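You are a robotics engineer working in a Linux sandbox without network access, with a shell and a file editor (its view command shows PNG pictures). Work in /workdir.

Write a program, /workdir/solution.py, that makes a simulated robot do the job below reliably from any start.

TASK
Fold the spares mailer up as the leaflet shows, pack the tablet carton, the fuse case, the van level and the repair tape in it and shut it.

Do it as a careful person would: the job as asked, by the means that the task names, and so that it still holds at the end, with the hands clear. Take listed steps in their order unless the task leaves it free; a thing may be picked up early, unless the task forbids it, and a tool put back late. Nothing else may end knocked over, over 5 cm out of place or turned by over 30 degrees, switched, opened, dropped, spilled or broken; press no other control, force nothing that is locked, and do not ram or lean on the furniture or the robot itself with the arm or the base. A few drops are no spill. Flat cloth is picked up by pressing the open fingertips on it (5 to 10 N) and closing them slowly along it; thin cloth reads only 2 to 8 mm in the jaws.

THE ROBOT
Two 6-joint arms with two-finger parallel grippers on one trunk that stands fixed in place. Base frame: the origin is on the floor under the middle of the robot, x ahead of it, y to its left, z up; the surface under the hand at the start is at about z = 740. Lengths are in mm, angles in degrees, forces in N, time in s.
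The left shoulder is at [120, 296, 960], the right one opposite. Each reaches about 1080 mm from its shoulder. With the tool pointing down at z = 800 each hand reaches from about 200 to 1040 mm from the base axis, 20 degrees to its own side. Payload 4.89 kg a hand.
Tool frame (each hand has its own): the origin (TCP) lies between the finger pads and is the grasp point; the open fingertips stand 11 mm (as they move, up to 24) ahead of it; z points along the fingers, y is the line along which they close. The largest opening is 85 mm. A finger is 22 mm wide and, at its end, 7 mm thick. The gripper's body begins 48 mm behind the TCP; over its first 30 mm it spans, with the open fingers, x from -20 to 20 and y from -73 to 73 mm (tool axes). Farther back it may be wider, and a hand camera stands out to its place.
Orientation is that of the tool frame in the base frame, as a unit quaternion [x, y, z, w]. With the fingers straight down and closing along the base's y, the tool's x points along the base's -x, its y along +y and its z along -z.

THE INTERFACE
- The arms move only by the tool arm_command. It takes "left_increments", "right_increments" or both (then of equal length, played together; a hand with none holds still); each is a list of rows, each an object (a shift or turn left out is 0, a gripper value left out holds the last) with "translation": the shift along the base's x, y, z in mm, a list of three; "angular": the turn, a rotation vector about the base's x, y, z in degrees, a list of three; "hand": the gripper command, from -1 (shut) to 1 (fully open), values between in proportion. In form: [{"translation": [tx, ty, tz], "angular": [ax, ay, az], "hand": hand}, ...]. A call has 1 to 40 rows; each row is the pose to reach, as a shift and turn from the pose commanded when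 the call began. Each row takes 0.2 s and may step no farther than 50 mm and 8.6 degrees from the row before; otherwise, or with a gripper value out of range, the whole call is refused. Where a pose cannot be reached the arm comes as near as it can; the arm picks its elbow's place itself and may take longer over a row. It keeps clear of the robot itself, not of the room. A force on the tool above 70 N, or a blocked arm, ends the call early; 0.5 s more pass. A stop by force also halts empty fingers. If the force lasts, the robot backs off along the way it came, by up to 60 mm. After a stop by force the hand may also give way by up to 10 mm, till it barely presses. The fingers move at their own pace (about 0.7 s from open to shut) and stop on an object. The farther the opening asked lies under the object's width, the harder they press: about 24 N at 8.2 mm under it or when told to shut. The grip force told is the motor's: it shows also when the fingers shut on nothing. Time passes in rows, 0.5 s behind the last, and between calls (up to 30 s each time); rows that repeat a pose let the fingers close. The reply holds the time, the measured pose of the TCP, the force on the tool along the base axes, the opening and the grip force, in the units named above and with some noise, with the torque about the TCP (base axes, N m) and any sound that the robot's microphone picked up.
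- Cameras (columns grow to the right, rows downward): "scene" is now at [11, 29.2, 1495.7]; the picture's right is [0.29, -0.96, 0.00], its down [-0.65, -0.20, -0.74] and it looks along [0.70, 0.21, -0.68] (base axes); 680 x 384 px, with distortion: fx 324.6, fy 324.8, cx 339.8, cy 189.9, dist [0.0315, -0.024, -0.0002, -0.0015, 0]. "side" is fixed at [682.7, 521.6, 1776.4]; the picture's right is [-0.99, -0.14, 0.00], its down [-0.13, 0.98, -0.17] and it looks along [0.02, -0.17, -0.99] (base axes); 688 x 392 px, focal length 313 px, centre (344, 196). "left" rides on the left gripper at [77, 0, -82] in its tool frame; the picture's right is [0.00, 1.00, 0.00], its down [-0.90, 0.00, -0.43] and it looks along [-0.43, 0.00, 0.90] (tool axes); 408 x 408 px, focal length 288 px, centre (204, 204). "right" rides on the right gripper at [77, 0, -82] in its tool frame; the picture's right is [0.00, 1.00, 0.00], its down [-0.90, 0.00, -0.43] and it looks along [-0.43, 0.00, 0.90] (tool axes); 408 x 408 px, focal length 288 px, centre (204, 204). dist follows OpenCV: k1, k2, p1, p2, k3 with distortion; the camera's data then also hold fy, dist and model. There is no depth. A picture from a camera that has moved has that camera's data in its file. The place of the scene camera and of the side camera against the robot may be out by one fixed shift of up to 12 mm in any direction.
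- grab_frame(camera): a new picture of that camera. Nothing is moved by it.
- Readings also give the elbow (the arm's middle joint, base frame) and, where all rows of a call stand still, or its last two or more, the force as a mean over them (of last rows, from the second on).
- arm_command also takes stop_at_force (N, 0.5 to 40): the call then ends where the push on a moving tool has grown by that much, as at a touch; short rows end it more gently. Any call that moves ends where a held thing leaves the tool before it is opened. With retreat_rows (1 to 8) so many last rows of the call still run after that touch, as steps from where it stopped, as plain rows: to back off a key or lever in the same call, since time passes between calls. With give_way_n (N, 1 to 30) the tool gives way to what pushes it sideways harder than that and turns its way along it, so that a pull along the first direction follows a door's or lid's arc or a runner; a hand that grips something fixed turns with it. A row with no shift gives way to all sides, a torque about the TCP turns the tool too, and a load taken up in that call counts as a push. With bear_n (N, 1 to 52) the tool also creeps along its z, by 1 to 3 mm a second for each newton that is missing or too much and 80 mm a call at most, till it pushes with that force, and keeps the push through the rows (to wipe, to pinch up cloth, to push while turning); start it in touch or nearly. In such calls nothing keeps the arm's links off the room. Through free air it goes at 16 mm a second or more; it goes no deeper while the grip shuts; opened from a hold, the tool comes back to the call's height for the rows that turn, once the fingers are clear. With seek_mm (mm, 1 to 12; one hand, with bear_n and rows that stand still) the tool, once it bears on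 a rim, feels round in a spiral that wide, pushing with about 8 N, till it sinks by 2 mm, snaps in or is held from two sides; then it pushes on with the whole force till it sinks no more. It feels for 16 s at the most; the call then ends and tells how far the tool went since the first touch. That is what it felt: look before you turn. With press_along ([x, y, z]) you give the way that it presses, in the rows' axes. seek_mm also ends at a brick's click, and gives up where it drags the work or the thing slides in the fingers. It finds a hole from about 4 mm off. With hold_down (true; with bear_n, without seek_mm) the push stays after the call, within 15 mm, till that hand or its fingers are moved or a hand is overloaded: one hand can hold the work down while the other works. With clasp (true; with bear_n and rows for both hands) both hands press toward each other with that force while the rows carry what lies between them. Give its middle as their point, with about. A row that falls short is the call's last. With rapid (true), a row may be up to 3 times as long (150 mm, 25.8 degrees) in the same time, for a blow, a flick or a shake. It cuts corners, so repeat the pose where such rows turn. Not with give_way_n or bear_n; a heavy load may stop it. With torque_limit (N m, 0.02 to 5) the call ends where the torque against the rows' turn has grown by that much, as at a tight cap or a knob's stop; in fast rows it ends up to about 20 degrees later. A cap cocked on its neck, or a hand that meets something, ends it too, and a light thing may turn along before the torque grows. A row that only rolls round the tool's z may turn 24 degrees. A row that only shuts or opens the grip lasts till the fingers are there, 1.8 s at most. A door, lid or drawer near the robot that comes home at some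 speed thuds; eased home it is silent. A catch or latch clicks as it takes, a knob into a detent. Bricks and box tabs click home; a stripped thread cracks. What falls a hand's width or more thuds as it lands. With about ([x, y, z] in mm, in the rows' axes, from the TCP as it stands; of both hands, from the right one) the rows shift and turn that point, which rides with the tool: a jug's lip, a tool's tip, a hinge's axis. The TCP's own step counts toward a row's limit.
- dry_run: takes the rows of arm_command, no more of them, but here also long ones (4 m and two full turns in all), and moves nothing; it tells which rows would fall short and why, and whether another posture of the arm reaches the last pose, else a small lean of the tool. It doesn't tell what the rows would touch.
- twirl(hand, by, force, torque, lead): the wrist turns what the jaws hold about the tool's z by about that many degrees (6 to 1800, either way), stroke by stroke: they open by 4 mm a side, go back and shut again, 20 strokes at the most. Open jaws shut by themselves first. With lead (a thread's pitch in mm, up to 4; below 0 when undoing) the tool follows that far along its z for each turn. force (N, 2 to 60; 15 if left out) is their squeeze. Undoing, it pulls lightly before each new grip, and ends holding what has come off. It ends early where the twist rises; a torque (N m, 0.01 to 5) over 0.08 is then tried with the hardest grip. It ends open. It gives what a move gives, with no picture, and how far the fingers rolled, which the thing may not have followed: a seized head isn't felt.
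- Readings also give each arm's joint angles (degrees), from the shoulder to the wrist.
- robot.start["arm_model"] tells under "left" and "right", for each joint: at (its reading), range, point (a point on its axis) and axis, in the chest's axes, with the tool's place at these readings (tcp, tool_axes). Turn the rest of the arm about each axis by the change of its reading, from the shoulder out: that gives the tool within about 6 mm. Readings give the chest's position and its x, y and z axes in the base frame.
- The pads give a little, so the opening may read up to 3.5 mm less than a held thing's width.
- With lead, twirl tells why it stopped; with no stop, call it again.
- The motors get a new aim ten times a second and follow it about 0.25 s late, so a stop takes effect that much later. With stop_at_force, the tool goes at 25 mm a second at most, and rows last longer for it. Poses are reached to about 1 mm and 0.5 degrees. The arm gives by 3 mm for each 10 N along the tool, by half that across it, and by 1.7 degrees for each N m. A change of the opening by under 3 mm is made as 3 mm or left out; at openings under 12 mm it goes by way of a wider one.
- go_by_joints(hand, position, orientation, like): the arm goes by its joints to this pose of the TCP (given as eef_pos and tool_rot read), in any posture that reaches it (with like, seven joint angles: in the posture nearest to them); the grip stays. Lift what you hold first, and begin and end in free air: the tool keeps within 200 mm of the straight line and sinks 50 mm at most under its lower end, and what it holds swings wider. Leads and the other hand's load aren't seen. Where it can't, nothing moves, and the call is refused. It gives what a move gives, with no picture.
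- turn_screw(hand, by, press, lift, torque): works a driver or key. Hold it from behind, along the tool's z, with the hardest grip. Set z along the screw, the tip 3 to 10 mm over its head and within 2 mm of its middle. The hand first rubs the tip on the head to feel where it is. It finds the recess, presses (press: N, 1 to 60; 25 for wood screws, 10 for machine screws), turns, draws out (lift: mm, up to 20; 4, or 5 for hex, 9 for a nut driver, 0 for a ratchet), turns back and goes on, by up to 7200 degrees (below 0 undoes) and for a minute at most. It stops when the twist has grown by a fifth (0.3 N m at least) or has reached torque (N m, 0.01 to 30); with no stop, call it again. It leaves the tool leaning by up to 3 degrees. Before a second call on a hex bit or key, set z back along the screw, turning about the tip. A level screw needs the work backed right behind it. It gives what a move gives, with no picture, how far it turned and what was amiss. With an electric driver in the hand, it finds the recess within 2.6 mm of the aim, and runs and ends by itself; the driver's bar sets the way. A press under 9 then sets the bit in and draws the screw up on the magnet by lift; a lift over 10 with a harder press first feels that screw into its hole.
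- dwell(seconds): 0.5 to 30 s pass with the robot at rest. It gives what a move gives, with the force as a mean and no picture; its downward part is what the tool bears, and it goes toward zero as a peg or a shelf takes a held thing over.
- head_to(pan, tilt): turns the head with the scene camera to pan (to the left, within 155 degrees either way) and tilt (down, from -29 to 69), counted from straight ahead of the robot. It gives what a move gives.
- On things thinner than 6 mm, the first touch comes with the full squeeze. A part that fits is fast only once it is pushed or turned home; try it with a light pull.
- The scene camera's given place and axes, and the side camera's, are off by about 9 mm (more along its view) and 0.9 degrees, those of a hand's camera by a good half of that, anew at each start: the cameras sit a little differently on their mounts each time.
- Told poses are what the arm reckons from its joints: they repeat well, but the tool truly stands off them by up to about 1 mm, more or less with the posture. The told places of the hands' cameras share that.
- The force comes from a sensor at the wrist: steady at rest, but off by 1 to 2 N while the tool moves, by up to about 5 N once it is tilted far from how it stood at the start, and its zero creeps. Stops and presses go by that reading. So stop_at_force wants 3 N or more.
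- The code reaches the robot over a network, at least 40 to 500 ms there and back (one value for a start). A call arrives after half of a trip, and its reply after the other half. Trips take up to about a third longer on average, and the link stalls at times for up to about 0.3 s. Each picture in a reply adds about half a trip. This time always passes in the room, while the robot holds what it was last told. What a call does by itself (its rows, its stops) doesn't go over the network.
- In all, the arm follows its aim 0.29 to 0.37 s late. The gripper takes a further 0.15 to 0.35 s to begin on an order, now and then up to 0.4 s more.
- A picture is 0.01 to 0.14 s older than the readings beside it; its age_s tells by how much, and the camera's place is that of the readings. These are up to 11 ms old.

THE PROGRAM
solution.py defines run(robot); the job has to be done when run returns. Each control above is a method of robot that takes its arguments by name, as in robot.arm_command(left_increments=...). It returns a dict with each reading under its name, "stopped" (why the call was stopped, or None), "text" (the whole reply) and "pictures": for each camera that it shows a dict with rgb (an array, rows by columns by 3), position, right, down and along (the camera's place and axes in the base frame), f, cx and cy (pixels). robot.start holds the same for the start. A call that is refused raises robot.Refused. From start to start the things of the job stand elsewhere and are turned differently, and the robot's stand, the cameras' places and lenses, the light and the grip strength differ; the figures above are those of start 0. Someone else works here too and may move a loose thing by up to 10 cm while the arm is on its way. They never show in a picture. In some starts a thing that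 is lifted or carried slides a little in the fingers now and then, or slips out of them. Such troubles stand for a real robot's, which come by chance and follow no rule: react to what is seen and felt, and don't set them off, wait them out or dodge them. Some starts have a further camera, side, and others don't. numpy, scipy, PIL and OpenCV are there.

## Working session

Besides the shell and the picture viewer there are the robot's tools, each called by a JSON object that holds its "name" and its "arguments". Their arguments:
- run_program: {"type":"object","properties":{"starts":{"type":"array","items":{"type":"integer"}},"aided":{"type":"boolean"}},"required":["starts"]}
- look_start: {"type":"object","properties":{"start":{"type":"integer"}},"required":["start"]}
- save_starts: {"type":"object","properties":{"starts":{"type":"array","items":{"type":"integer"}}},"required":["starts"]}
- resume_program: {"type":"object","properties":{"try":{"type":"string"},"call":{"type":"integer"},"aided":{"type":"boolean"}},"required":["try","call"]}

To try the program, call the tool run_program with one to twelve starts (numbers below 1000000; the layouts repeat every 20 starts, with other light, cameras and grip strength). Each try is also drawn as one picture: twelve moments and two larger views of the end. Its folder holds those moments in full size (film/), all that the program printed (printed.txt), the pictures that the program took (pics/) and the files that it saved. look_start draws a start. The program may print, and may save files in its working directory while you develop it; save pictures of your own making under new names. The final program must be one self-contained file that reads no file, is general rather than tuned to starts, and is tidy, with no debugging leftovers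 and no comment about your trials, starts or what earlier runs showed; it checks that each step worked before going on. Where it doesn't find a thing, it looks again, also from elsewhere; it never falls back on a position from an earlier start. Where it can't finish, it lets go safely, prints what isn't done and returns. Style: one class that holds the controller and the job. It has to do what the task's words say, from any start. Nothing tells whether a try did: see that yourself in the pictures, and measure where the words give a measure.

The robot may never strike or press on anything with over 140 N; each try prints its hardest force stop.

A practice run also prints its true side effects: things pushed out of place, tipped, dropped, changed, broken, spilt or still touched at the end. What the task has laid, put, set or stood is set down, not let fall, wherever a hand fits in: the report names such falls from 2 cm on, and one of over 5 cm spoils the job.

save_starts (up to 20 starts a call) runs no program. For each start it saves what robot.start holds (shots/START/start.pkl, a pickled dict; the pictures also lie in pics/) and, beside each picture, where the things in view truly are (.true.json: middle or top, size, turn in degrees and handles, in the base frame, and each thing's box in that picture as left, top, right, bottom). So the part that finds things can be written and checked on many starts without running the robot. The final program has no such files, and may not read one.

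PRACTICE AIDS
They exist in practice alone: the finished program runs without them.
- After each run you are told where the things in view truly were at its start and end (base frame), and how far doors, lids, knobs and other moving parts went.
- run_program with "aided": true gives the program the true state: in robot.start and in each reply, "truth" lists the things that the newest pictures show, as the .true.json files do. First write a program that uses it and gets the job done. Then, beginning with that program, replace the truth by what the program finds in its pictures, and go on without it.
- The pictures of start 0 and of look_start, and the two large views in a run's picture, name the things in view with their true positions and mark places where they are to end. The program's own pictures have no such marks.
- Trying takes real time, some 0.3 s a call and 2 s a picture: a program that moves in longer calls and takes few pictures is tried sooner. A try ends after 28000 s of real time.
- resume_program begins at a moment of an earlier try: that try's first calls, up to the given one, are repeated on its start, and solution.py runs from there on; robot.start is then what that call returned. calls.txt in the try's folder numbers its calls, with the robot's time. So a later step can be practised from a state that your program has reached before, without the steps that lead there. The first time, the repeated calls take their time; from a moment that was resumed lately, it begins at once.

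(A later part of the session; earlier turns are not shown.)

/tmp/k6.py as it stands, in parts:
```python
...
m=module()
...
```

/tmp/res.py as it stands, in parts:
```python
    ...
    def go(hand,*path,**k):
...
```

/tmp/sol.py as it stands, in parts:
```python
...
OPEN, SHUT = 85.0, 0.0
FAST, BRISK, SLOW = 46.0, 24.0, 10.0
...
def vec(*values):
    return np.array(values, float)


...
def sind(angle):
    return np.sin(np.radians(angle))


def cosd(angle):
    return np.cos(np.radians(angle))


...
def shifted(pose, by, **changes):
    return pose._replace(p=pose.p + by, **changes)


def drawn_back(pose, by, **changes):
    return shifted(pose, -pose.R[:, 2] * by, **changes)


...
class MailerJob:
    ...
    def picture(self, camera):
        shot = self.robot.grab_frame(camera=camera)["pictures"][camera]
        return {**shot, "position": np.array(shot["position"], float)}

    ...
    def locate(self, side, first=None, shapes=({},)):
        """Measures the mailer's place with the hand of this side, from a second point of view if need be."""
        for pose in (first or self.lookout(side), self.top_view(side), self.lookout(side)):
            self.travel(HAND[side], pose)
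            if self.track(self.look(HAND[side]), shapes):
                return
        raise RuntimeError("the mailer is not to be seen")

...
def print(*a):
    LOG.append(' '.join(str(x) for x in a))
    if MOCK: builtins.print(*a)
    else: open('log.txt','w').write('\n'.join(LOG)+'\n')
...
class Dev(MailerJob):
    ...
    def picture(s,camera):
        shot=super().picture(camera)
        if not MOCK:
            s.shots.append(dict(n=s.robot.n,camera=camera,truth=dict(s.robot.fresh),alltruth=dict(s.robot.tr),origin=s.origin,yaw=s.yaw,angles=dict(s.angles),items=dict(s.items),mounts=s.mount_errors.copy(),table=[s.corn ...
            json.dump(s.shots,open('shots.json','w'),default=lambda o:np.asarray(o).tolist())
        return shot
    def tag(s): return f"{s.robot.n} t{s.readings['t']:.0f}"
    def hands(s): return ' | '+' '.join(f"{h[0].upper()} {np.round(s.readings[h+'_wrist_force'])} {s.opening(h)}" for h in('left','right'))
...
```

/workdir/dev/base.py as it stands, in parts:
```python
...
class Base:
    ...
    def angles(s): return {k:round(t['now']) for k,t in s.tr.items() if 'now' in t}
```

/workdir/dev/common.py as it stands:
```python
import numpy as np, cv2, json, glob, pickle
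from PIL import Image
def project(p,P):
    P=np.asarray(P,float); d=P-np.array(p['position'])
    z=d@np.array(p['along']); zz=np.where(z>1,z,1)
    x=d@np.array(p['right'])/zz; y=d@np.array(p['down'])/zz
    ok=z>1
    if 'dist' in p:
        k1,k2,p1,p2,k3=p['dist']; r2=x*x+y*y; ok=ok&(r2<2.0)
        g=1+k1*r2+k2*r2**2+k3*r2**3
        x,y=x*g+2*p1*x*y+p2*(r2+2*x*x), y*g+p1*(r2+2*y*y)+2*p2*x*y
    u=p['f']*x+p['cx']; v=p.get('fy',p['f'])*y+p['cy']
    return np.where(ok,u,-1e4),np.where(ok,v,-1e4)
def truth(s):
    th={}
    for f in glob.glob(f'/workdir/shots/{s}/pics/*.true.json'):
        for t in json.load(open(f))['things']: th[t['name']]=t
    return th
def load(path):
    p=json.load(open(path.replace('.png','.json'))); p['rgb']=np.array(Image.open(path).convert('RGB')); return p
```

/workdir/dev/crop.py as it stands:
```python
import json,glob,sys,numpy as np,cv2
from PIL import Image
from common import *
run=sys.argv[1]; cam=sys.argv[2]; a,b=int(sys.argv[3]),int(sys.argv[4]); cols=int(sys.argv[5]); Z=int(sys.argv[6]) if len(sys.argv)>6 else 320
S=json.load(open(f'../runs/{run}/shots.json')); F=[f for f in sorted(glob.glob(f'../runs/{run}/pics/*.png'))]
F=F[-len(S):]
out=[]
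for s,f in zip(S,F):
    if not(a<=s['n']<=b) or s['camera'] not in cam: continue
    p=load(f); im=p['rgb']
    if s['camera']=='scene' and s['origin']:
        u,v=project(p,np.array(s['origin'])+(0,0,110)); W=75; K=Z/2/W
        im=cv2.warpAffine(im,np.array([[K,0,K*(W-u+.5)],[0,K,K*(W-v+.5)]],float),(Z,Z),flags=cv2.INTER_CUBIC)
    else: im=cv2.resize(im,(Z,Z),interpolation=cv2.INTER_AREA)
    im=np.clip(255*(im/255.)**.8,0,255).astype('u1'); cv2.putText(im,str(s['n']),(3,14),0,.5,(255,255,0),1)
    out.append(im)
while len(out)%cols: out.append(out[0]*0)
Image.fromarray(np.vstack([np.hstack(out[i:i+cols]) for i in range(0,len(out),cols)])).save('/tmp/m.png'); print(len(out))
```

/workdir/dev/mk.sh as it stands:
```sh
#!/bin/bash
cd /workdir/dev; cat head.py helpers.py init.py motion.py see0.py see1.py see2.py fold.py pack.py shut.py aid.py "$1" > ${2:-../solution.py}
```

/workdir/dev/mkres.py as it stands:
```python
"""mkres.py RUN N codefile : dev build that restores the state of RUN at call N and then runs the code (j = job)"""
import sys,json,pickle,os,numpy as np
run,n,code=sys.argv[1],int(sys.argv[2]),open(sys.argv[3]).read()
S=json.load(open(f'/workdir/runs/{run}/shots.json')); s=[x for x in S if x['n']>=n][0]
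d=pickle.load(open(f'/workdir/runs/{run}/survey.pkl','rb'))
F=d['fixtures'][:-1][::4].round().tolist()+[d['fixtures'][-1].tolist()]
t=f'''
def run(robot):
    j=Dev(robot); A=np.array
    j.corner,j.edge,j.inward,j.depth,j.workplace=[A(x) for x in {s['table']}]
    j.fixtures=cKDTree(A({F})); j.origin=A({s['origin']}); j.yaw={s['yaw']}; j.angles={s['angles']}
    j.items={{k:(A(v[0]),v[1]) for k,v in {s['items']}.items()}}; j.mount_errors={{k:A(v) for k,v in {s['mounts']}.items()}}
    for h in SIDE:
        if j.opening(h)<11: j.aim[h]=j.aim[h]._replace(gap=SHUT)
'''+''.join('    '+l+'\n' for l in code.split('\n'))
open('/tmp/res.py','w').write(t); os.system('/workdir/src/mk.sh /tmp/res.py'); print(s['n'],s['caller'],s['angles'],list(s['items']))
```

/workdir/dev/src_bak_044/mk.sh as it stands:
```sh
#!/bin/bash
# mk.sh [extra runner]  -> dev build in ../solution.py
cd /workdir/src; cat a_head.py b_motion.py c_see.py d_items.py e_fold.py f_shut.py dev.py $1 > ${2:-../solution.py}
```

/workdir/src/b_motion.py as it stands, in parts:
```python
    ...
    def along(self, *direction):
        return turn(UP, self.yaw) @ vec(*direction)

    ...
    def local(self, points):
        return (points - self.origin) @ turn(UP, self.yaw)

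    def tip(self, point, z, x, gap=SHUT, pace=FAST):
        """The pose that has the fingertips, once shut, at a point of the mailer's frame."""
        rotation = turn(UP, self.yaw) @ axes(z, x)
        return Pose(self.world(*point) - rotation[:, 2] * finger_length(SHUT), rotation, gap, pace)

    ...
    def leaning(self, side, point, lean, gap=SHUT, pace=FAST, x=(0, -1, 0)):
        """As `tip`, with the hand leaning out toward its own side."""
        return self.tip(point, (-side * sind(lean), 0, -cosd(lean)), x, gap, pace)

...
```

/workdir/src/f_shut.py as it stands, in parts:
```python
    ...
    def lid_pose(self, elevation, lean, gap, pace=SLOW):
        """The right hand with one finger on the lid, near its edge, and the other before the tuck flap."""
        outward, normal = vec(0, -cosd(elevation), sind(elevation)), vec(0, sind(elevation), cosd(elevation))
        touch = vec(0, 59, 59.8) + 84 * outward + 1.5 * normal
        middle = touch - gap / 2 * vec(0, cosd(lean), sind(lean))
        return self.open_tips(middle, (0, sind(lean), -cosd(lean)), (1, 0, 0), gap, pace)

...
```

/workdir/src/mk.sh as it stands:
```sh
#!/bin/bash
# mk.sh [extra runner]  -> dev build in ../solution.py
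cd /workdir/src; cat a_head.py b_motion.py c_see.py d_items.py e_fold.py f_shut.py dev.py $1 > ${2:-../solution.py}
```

View /workdir/runs/052_start200/film.png

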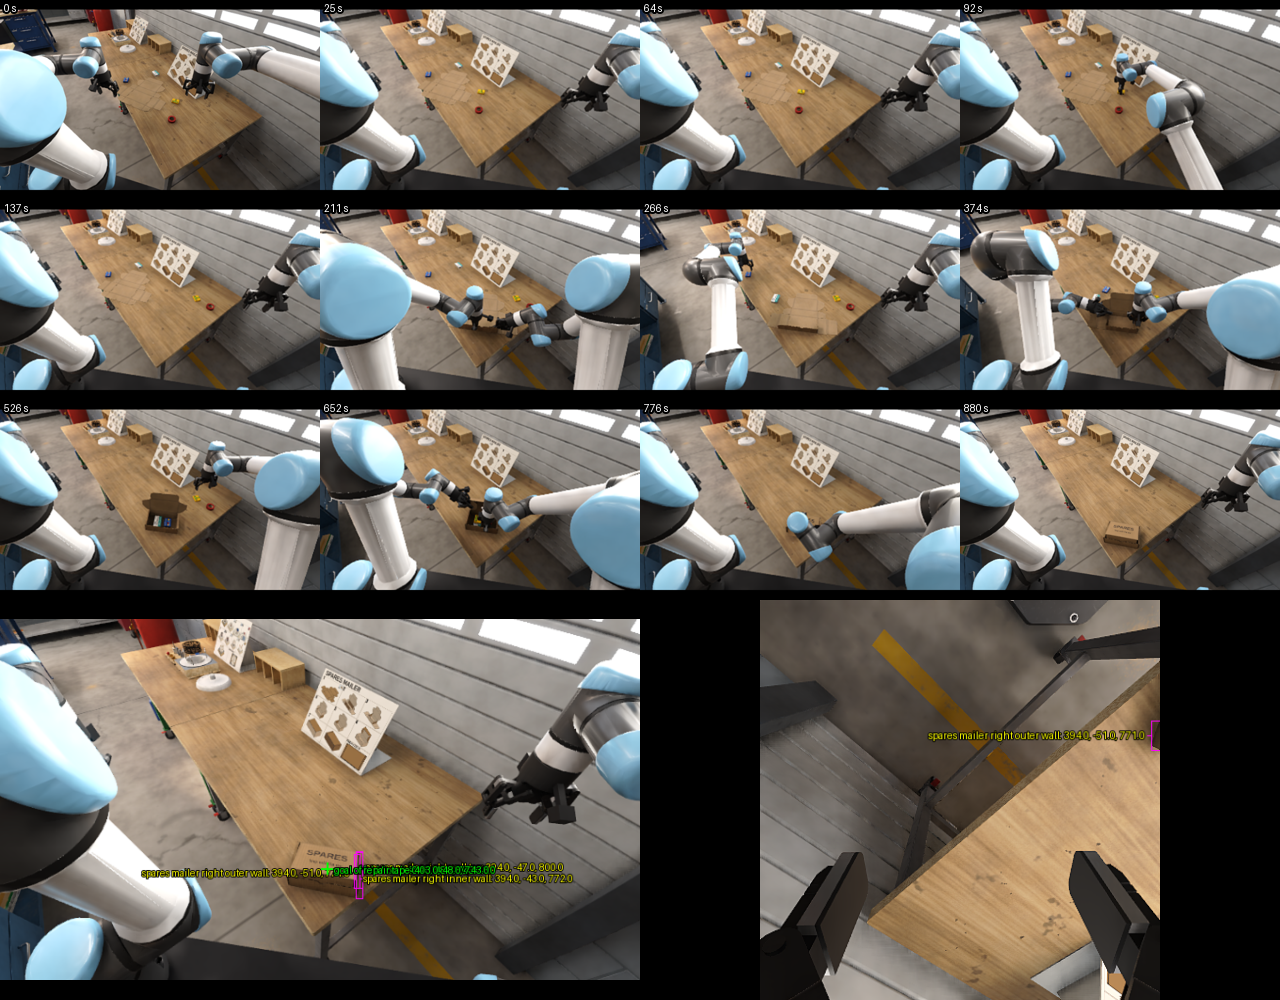

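```bash
cd /workdir; for s in 200 203 207 209 201 202 204 205 206 208 210 211; do echo "== $s"; grep -A9 "crease right wing" runs/052_start$s/log.txt | tail -n +2 | cut -c1-130 | sed '/crease lid/q'; done; cd dev; python3 crop.py 052_start200 right 360 430 4 400
```

```text
== 200
365 t720 track r True 0.35 moved 1 
   STOP 367 stopped in row 22 (right hand): the held thing left the tool; the commanded pose is now the measured one shut_lid/shut
372 t746 wait[3]   | L [-0. -0. -0.] 85.2 R [ 4.  0. 11.] 72.0
374 t753 wait[3]   | L [-0. -0. -1.] 85.2 R [1. 1. 1.] 85.2
377 t755 track r True 0.19/0.24/0.18/0.19/0.26 moved 27 
377 t755 in rt True
      crease lid 10.0 true None
== 203
389 t871 track r True 0.31 moved 0 
   STOP 391 stopped in row 31 (right hand): the held thing left the tool; the commanded pose is now the measured one shut_lid/shut
396 t899 wait[3]   | L [ 0.  0. -1.] 85.3 R [ 4. -0.  8.] 69.6
398 t907 wait[3]   | L [ 0. -0. -0.] 85.3 R [-1. -0. -0.] 85.3
401 t909 track r True 0.11/0.13/0.25/0.19/0.15 moved 9 
      crease lid 54.0 true None
== 207
373 t766 track r True 0.32 moved 1 
380 t793 wait[3]   | L [0. 0. 0.] 85.0 R [ 2. -1.  7.] 70.0
382 t801 wait[3]   | L [0. 0. 1.] 85.0 R [-1.  0.  0.] 85.0
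385 t803 track r True 0.11/0.15/0.28/0.20/0.16 moved 12 
      crease lid 54.0 true None
== 209
376 t804 track r True 0.29 moved 0 
383 t832 wait[3]   | L [-1. -0. -0.] 85.1 R [4. 0. 8.] 69.5
385 t839 wait[3]   | L [-1. -0.  0.] 85.1 R [-1. -0.  0.] 85.1
388 t841 track r True 0.13/0.16/0.32/0.22/0.18 moved 10 
      crease lid 54.0 true None
== 201
366 t858 track r True 0.29 moved 2 
   STOP 368 stopped in row 25 (right hand): the held thing left the tool; the commanded pose is now the measured one shut_lid/shut
373 t886 wait[3]   | L [ 0. -1. -0.] 85.1 R [ 1. -0.  9.] 68.4
375 t893 wait[3]   | L [ 1. -1. -1.] 85.1 R [-0.  1. -1.] 85.1
378 t896 track r True 0.21/0.24/0.25/0.26/0.35 moved 2 
      crease lid 92.0 true None
== 202
374 t777 track r True 0.30 moved 1 
   STOP 377 stopped in row 11 (right hand): the held thing left the tool; the commanded pose is now the measured one shut_lid/shut
382 t804 wait[3]   | L [ 0. -0. -1.] 85.3 R [ 1. -1.  9.] 67.6
384 t811 wait[3]   | L [ 0. -1. -1.] 85.3 R [-1.  0. -0.] 85.3
387 t813 track r True 0.21/0.24/0.24/0.25/0.35 moved 2 
      crease lid 92.0 true None
== 204
391 t809 track r True 0.31 moved 1 
   STOP 393 stopped in row 28 (right hand): the held thing left the tool; the commanded pose is now the measured one shut_lid/shut
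398 t835 wait[3]   | L [-1. -0.  1.] 85.0 R [ 1. -1.  9.] 67.9
400 t842 wait[3]   | L [-1.  0.  1.] 85.0 R [ 0.  1. -0.] 85.0
403 t844 track r True 0.22/0.22/0.26/0.27/0.37 moved 2 
      crease lid 92.0 true None
== 205
388 t804 track r True 0.35 moved 1 
   STOP 390 stopped in row 19 (right hand): the held thing left the tool; the commanded pose is now the measured one shut_lid/shut
395 t830 wait[3]   | L [-2. -1.  1.] 85.2 R [ 2. -1. 10.] 67.2
397 t838 wait[3]   | L [-1. -1.  2.] 85.2 R [0. 0. 0.] 84.8
400 t840 track r True 0.23/0.25/0.27/0.29/0.37 moved 2 
      crease lid 92.0 true None
== 206
396 t904 track r True 0.25 moved 1 
   STOP 398 stopped in row 23 (right hand): the held thing left the tool; the commanded pose is now the measured one shut_lid/shut
403 t930 wait[3]   | L [-0. -0.  1.] 85.3 R [ 1. -2.  9.] 66.8
405 t938 wait[3]   | L [ 0. -0.  1.] 85.3 R [ 0. -1. -1.] 85.3
408 t940 track r True 0.18/0.19/0.21/0.23/0.33 moved 3 
      crease lid 92.0 true None
== 208
375 t767 track r True 0.36 moved 1 
   STOP 377 stopped in row 20 (right hand): the held thing left the tool; the commanded pose is now the measured one shut_lid/shut
382 t792 wait[3]   | L [-0.  0.  0.] 85.0 R [0. 0. 9.] 67.2
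384 t799 wait[3]   | L [-0.  0.  1.] 85.0 R [-0.  1. -1.] 84.7
387 t801 track r True 0.23/0.25/0.26/0.28/0.38 moved 1 
      crease lid 92.0 true None
== 210
385 t749 track r True 0.34 moved 0 
   STOP 388 stopped in row 12 (right hand): the held thing left the tool; the commanded pose is now the measured one shut_lid/shut
393 t775 wait[3]   | L [0. 1. 0.] 85.3 R [ 2. -1.  8.] 66.7
395 t782 wait[3]   | L [0. 1. 0.] 85.3 R [1. 0. 1.] 84.8
398 t784 track r True 0.23/0.26/0.26/0.27/0.37 moved 1 
      crease lid 92.0 true None
== 211
365 t762 track r True 0.33 moved 1 
   STOP 368 stopped in row 11 (right hand): the held thing left the tool; the commanded pose is now the measured one shut_lid/shut
373 t788 wait[3]   | L [-0. -1.  0.] 85.2 R [ 1. -1.  8.] 66.7
375 t796 wait[3]   | L [-0. -0.  0.] 85.2 R [ 0.  1. -0.] 85.2
378 t798 track r True 0.22/0.24/0.26/0.29/0.37 moved 2 
      crease lid 92.0 true None
8
```

View /tmp/m.png

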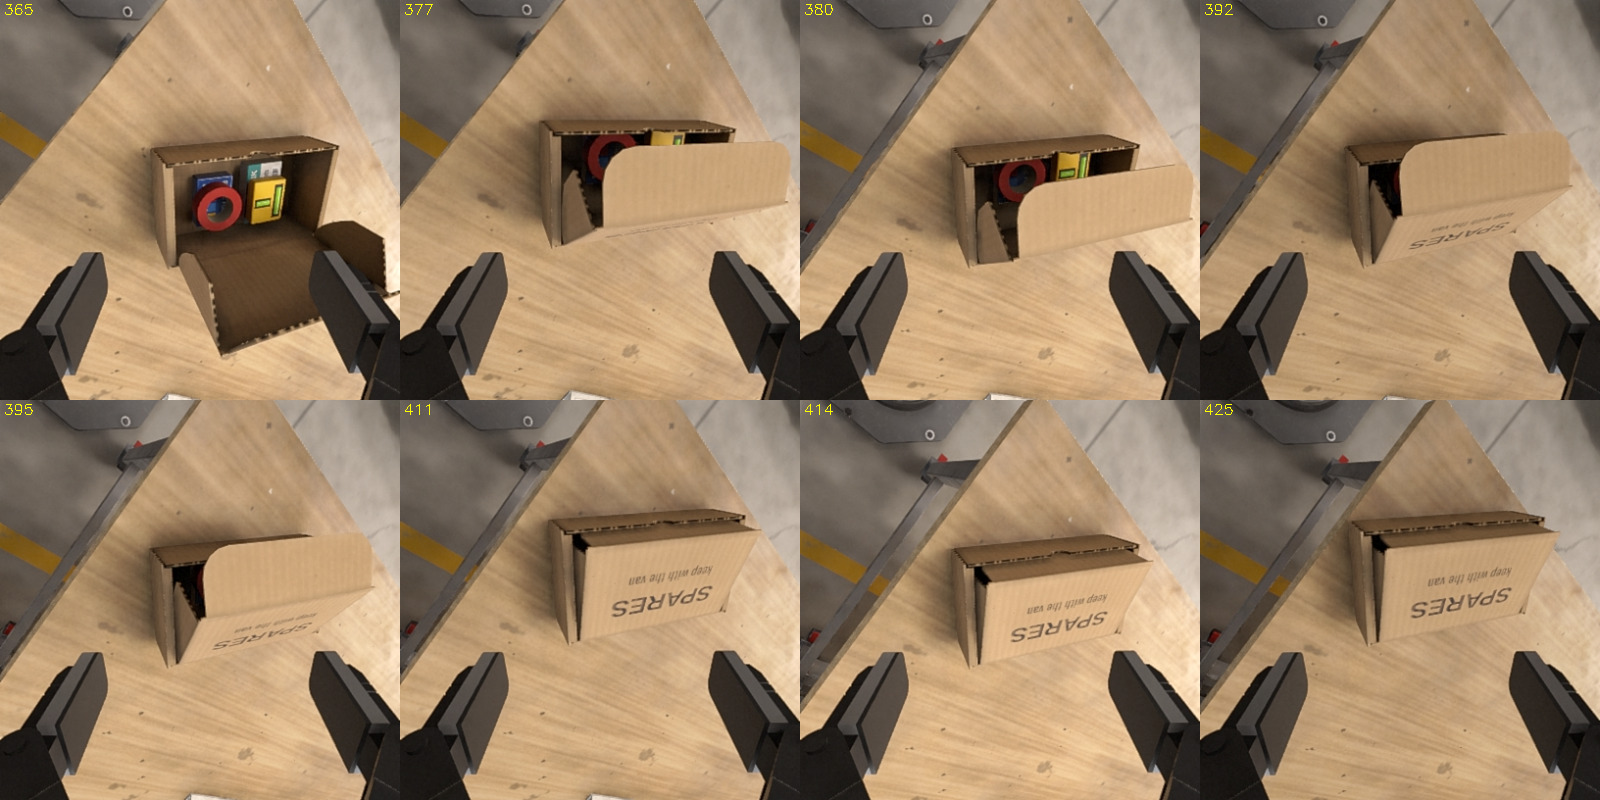

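```bash
cd /workdir/dev; cat > /tmp/c1.py <<'E'
self=j
start=90
def look(tag):
    j.picture('scene'); j.picture('left')
    t=j.robot.tr
    print(j.tag(),tag,{k:round(t[k]['now'],1) for k in('lid','tuck','back','front','left wing','right wing') if k in t},t['spares mailer']['tilt'],j.local(vec(*t['spares mailer']['centre'])),j.hands(),j.readings['right_grasp_force'])
j.locate(1)
j.go('left', j.tip((-270,0,130),(1,0,-0.1),(0,0,1),OPEN))
j.angles["lid"]=90.0
self.go("right", self.leaning(1, (120, 40, 260), 20, x=(1, 0, 0)))
wide = shifted(self.lid_pose(start + 2, 60 - start, 66.0, BRISK), self.along(0, 10 * sind(start), 10 * cosd(start) - 3))
self.go("right", *[drawn_back(wide, 70, pace=FAST)] * 3, wide, wide); look('wide')
self.go('right', *[self.lid_pose(start, 62 - start, 34.0)] * 3); look('shut')
E=np.arange(start, 14, -2)
for k in range(0,len(E),5):
    self.go('right',*[self.lid_pose(e, min(62 - e, 22 + e / 2), 34.0) for e in E[k:k+5]]); look(E[k:k+5][-1])
E
python3 mkres.py 052_start200 365 /tmp/c1.py >/dev/null
```

```text
(no output)
```

{"name": "resume_program", "arguments": {"try": "052_start200", "call": 365, "aided": true}}

```text
start 200: the program ran to its end; ended at 751 s after 36 calls; force stops 0; side effects: spares lid is still touched; spares flap is still touched; picture: runs/053_start200/film.png
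truly, at the start (base frame, mm): spares mailer middle [752.0, 404.0, 741.0], turned -103.0 degrees; tablet carton middle [1110.0, 373.0, 749.0], turned -134.0 degrees; spares mailer inside top [755.0, 403.0, 743.0], turned -103.0 degrees; fuse case middle [925.0, 605.0, 749.0], turned 14.0 degrees; van level middle [775.0, 108.0, 748.0], turned 84.0 degrees; repair tape middle [590.0, 99.0, 749.0], turned 19.0 degrees; spares mailer front wall middle [669.0, 423.0, 741.0], turned to 0.0 degrees (shut 90.0, open 0.0); spares mailer right front ear middle [642.0, 307.0, 741.0], turned to -0.0 degrees (shut 90.0, open 0.0); spares mailer left front ear middle [697.0, 540.0, 741.0], turned to -0.0 degrees (shut 90.0, open 0.0); spares mailer right outer wall middle [722.0, 280.0, 741.0], turned to -0.0 degrees (shut 90.0, open 0.0); spares mailer left outer wall middle [781.0, 528.0, 741.0], turned to -0.0 degrees (shut 90.0, open 0.0); spares mailer right wall top middle [715.0, 248.0, 741.0], turned to 0.0 degrees (shut 90.0, open 0.0); spares mailer right inner wall middle [707.0, 217.0, 741.0], turned to 0.0 degrees (shut 90.0, open 0.0); spares mailer left wall top middle [788.0, 559.0, 741.0], turned to 0.0 degrees (shut 90.0, open 0.0); spares mailer left inner wall middle [796.0, 590.0, 741.0], turned to 0.0 degrees (shut 90.0, open 0.0); spares mailer back wall middle [835.0, 384.0, 741.0], turned to -0.0 degrees (shut 90.0, open 0.0)
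truly, at the end (base frame, mm): spares mailer middle [493.0, 60.0, 741.0], turned -91.0 degrees; tablet carton middle [498.0, 92.0, 752.0], turned 180.0 degrees; spares mailer inside top [497.0, 60.0, 743.0], turned -91.0 degrees; fuse case middle [500.0, 28.0, 752.0], turned -1.0 degrees; van level middle [503.0, 92.0, 770.0], turned -1.0 degrees; repair tape middle [501.0, 27.0, 770.0], turned -27.0 degrees; spares mailer tuck flap middle [442.0, 61.0, 824.0], turned to 98.4 degrees (shut 90.0, open 0.0); spares mailer lid middle [499.0, 60.0, 824.0], turned to 62.3 degrees (shut 90.0, open 0.0); spares mailer front wall middle [434.0, 61.0, 770.0], turned to 85.0 degrees (shut 90.0, open 0.0); spares mailer right lid wing middle [487.0, -27.0, 805.0], turned to 88.8 degrees (shut 90.0, open 0.0); spares mailer left lid wing middle [489.0, 147.0, 805.0], turned to 90.7 degrees (shut 90.0, open 0.0); spares mailer right wall top middle [492.0, -35.0, 800.0], turned to 82.7 degrees (shut 90.0, open 0.0); spares mailer left wall top middle [494.0, 155.0, 800.0], turned to 83.3 degrees (shut 90.0, open 0.0); spares mailer right front ear middle [457.0, -34.0, 771.0], turned to 89.5 degrees (shut 90.0, open 0.0); spares mailer left front ear middle [460.0, 156.0, 771.0], turned to 89.5 degrees (shut 90.0, open 0.0); spares mailer right inner wall middle [492.0, -31.0, 772.0], turned to 96.6 degrees (shut 90.0, open 0.0)
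truly, parts that move: spares mailer front wall turns from 90 (shut) to 0 (open) degrees: 0 at the start, 0 to 139.9 on the way, 85 at the end; spares mailer right front ear turns from 90 (shut) to 0 (open) degrees: -0 at the start, -7.3 to 161 on the way, 89.5 at the end; spares mailer left front ear turns from 90 (shut) to 0 (open) degrees: -0 at the start, -7.3 to 161.4 on the way, 89.5 at the end; spares mailer right outer wall turns from 90 (shut) to 0 (open) degrees: -0 at the start, -0 to 90.3 on the way, 89.6 at the end; spares mailer left outer wall turns from 90 (shut) to 0 (open) degrees: -0 at the start, -0 to 90 on the way, 89.6 at the end; spares mailer right wall top turns from 90 (shut) to 0 (open) degrees: 0 at the start, 0 to 92.1 on the way, 82.7 at the end; spares mailer right inner wall turns from 90 (shut) to 0 (open) degrees: 0 at the start, 0 to 109.6 on the way, 96.6 at the end; spares mailer left wall top turns from 90 (shut) to 0 (open) degrees: 0 at the start, 0 to 98.1 on the way, 83.3 at the end
```

```bash
cd /workdir/dev; cat $(ls -d ../runs/* | tail -1)/log.txt; python3 crop.py 053_start200 left 0 999 5 340; cp /tmp/m.png /tmp/m1.png; python3 mkres.py 052_start207 373 /tmp/c1.py >/dev/null
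```

```text
3 t722 track r True 0.35 moved 1 off [-2.5  1. ] -0.4 tilt 0 
8 t732 wide {'lid': 2.2, 'tuck': 80.7, 'back': 90.2, 'front': 90.2, 'left wing': 90.7, 'right wing': 88.9} 0 [-2.5  1.   1. ]  | L [-4. -6. -2.] 85.2 R [-2.  1.  3.] 66.8 1.3
11 t734 shut {'lid': 0.1, 'tuck': 105.3, 'back': 90.0, 'front': 90.2, 'left wing': 90.7, 'right wing': 88.8} 0 [-2.5  4.   1. ]  | L [-4. -6. -2.] 85.2 R [-2.  0.  4.] 34.8 3.2
   STOP 12 stopped in row 5 (right hand): the held thing left the tool; the commanded pose is now the measured one _run_code/_run_module_as_main
15 t737 82 {'lid': 7.0, 'tuck': 107.3, 'back': 90.5, 'front': 90.2, 'left wing': 90.7, 'right wing': 88.8} 0 [-2.5  4.   1. ]  | L [-4. -6. -2.] 85.2 R [-2.  1.  5.] 34.5 1.3
18 t739 72 {'lid': 15.8, 'tuck': 108.7, 'back': 91.3, 'front': 90.2, 'left wing': 90.7, 'right wing': 88.8} 0 [-2.5  4.   1. ]  | L [-4. -6. -2.] 85.2 R [-0.  2.  4.] 34.5 1.3
21 t741 62 {'lid': 25.7, 'tuck': 109.1, 'back': 91.3, 'front': 90.2, 'left wing': 90.7, 'right wing': 88.8} 0 [-2.5  4.   1. ]  | L [-4. -6. -3.] 85.2 R [0. 2. 3.] 34.8 1.7
24 t743 52 {'lid': 35.3, 'tuck': 109.0, 'back': 91.3, 'front': 90.2, 'left wing': 90.7, 'right wing': 88.8} 0 [-2.5  4.   1. ]  | L [-4. -6. -2.] 85.2 R [0. 1. 2.] 34.8 2.0
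27 t745 42 {'lid': 45.6, 'tuck': 108.1, 'back': 91.3, 'front': 90.2, 'left wing': 90.7, 'right wing': 88.8} 0 [-2.5  4.   1. ]  | L [-4. -6. -2.] 85.2 R [0. 1. 2.] 34.8 2.4
30 t747 32 {'lid': 56.1, 'tuck': 106.4, 'back': 91.3, 'front': 90.2, 'left wing': 90.7, 'right wing': 88.8} 0 [-1.6  5.   1. ]  | L [-4. -6. -2.] 85.2 R [ 1. -0.  1.] 34.8 2.7
33 t748 22 {'lid': 61.6, 'tuck': 102.9, 'back': 91.3, 'front': 88.7, 'left wing': 90.7, 'right wing': 88.8} 0 [-1.6  6.   2. ]  | L [-4. -6. -2.] 85.2 R [ 6. -4. 11.] 36.0 6.3
36 t751 16 {'lid': 62.3, 'tuck': 98.4, 'back': 91.3, 'front': 85.0, 'left wing': 90.7, 'right wing': 88.8} 0 [-1.6  6.   1. ]  | L [-4. -6. -2.] 85.2 R [ 9. -5. 25.] 37.6 15.3
10
```

{"name": "resume_program", "arguments": {"try": "052_start207", "call": 373, "aided": true}}

```text
start 207: the program ran to its end; ended at 799 s after 35 calls; force stops 0; side effects: spares lid is still touched; spares flap is still touched; picture: runs/054_start207/film.png
truly, at the start (base frame, mm): spares mailer middle [748.0, 359.0, 741.0], turned -116.0 degrees; tablet carton middle [1058.0, 505.0, 749.0], turned 104.0 degrees; spares mailer inside top [752.0, 358.0, 743.0], turned -116.0 degrees; fuse case middle [946.0, 470.0, 749.0], turned 47.0 degrees; van level middle [572.0, 169.0, 748.0], turned 68.0 degrees; repair tape middle [718.0, 73.0, 749.0], turned 24.0 degrees; spares mailer right inner wall middle [664.0, 187.0, 741.0], turned to 0.0 degrees (shut 90.0, open 0.0); spares mailer right wall top middle [678.0, 216.0, 741.0], turned to 0.0 degrees (shut 90.0, open 0.0); spares mailer front wall middle [671.0, 397.0, 741.0], turned to 0.0 degrees (shut 90.0, open 0.0); spares mailer right front ear middle [620.0, 288.0, 741.0],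 turned to -0.0 degrees (shut 90.0, open 0.0); spares mailer right outer wall middle [692.0, 245.0, 741.0], turned to -0.0 degrees (shut 90.0, open 0.0); spares mailer right back ear middle [771.0, 215.0, 741.0], turned to 0.0 degrees (shut 90.0, open 0.0); spares mailer left front ear middle [725.0, 504.0, 741.0], turned to -0.0 degrees (shut 90.0, open 0.0)
truly, at the end (base frame, mm): spares mailer middle [499.0, 52.0, 741.0], turned -91.0 degrees; tablet carton middle [504.0, 85.0, 752.0], turned 180.0 degrees; spares mailer inside top [503.0, 52.0, 743.0], turned -91.0 degrees; fuse case middle [506.0, 20.0, 752.0], turned -1.0 degrees; van level middle [509.0, 86.0, 770.0], turned -1.0 degrees; repair tape middle [507.0, 21.0, 770.0], turned -15.0 degrees; spares mailer tuck flap middle [448.0, 53.0, 824.0], turned to 97.2 degrees (shut 90.0, open 0.0); spares mailer lid middle [505.0, 52.0, 824.0], turned to 62.6 degrees (shut 90.0, open 0.0); spares mailer front wall middle [440.0, 53.0, 770.0], turned to 83.7 degrees (shut 90.0, open 0.0); spares mailer left lid wing middle [496.0, 139.0, 805.0], turned to 91.1 degrees (shut 90.0, open 0.0); spares mailer right lid wing middle [494.0, -34.0, 805.0], turned to 92.5 degrees (shut 90.0, open 0.0); spares mailer left wall top middle [500.0, 148.0, 800.0], turned to 83.3 degrees (shut 90.0, open 0.0); spares mailer right wall top middle [498.0, -43.0, 800.0], turned to 81.1 degrees (shut 90.0, open 0.0); spares mailer left front ear middle [466.0, 148.0, 772.0], turned to 89.5 degrees (shut 90.0, open 0.0); spares mailer right front ear middle [464.0, -42.0, 772.0], turned to 89.5 degrees (shut 90.0, open 0.0); spares mailer left inner wall middle [500.0, 144.0, 772.0], turned to 96.0 degrees (shut 90.0, open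 0.0)
truly, parts that move: spares mailer right inner wall turns from 90 (shut) to 0 (open) degrees: 0 at the start, 0 to 109.1 on the way, 98.1 at the end; spares mailer right wall top turns from 90 (shut) to 0 (open) degrees: 0 at the start, 0 to 88.8 on the way, 81.1 at the end; spares mailer front wall turns from 90 (shut) to 0 (open) degrees: 0 at the start, 0 to 139.3 on the way, 83.7 at the end; spares mailer right front ear turns from 90 (shut) to 0 (open) degrees: -0 at the start, -6.7 to 161.4 on the way, 89.5 at the end; spares mailer right outer wall turns from 90 (shut) to 0 (open) degrees: -0 at the start, -0 to 90.3 on the way, 89.6 at the end; spares mailer right back ear turns from 90 (shut) to 0 (open) degrees: 0 at the start, 0 to 158.7 on the way, 89.5 at the end; spares mailer left front ear turns from 90 (shut) to 0 (open) degrees: -0 at the start, -6.7 to 163.7 on the way, 89.5 at the end; spares mailer right lid wing turns from 90 (shut) to 0 (open) degrees: 0 at the start, 0 to 159.4 on the way, 92.5 at the end
```

```bash
cd /workdir/dev; cat $(ls -d ../runs/* | tail -1)/log.txt; python3 crop.py 054_start207 left 0 999 5 340; python3 -c "
from PIL import Image; import numpy as np
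Image.fromarray(np.vstack([np.array(Image.open(f)) for f in ('/tmp/m1.png','/tmp/m.png')])).save('/tmp/m2.png')"
```

```text
3 t768 track r True 0.32 moved 2 off [0.9 0.3] 0.5 tilt 0 rw=93 tuck=58
8 t779 wide {'lid': 3.1, 'tuck': 80.4, 'back': 90.1, 'front': 90.1, 'left wing': 91.1, 'right wing': 92.6} 0 [0.9 0.3 1. ]  | L [1. 1. 1.] 85.0 R [-0.  2.  3.] 66.8 1.6
11 t781 shut {'lid': -0.2, 'tuck': 105.8, 'back': 90.0, 'front': 90.1, 'left wing': 91.1, 'right wing': 92.6} 0 [0.9 3.3 1. ]  | L [1. 1. 1.] 85.0 R [-1.  1.  3.] 36.0 4.1
14 t783 82 {'lid': 6.8, 'tuck': 108.4, 'back': 90.6, 'front': 90.1, 'left wing': 91.1, 'right wing': 92.6} 0 [0.9 3.3 1. ]  | L [1. 1. 1.] 85.0 R [-0.  2.  4.] 35.3 3.0
17 t785 72 {'lid': 15.6, 'tuck': 108.8, 'back': 91.3, 'front': 90.1, 'left wing': 91.1, 'right wing': 92.6} 0 [0.9 3.3 1. ]  | L [1. 1. 1.] 85.0 R [ 1. -1.  4.] 34.6 2.5
20 t787 62 {'lid': 25.6, 'tuck': 108.6, 'back': 91.3, 'front': 90.1, 'left wing': 91.1, 'right wing': 92.6} 0 [-0.1  2.3  1. ]  | L [1. 1. 1.] 85.0 R [-0.  1.  5.] 35.3 2.3
23 t789 52 {'lid': 35.6, 'tuck': 108.6, 'back': 91.3, 'front': 90.1, 'left wing': 91.1, 'right wing': 92.6} 0 [0.9 2.3 1. ]  | L [1. 1. 1.] 85.0 R [-1.  1.  4.] 35.3 2.5
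26 t792 42 {'lid': 45.8, 'tuck': 108.2, 'back': 91.3, 'front': 90.1, 'left wing': 91.1, 'right wing': 92.6} 0 [-0.1  3.3  1. ]  | L [1. 1. 1.] 85.0 R [-1. -1.  4.] 35.3 2.9
29 t794 32 {'lid': 56.0, 'tuck': 106.5, 'back': 91.3, 'front': 90.1, 'left wing': 91.1, 'right wing': 92.6} 0 [0.9 4.3 1. ]  | L [1. 1. 1.] 85.0 R [-0. -0.  4.] 35.7 3.4
32 t796 22 {'lid': 61.7, 'tuck': 102.7, 'back': 91.3, 'front': 88.3, 'left wing': 91.1, 'right wing': 92.5} 0 [0.9 5.3 1. ]  | L [1. 1. 1.] 85.0 R [ 3. -1. 13.] 36.8 5.7
35 t798 16 {'lid': 62.6, 'tuck': 97.2, 'back': 91.3, 'front': 83.7, 'left wing': 91.1, 'right wing': 92.5} 0 [0.9 4.3 1. ]  | L [1. 1. 1.] 85.0 R [ 5. -3. 24.] 39.2 10.8
10
```

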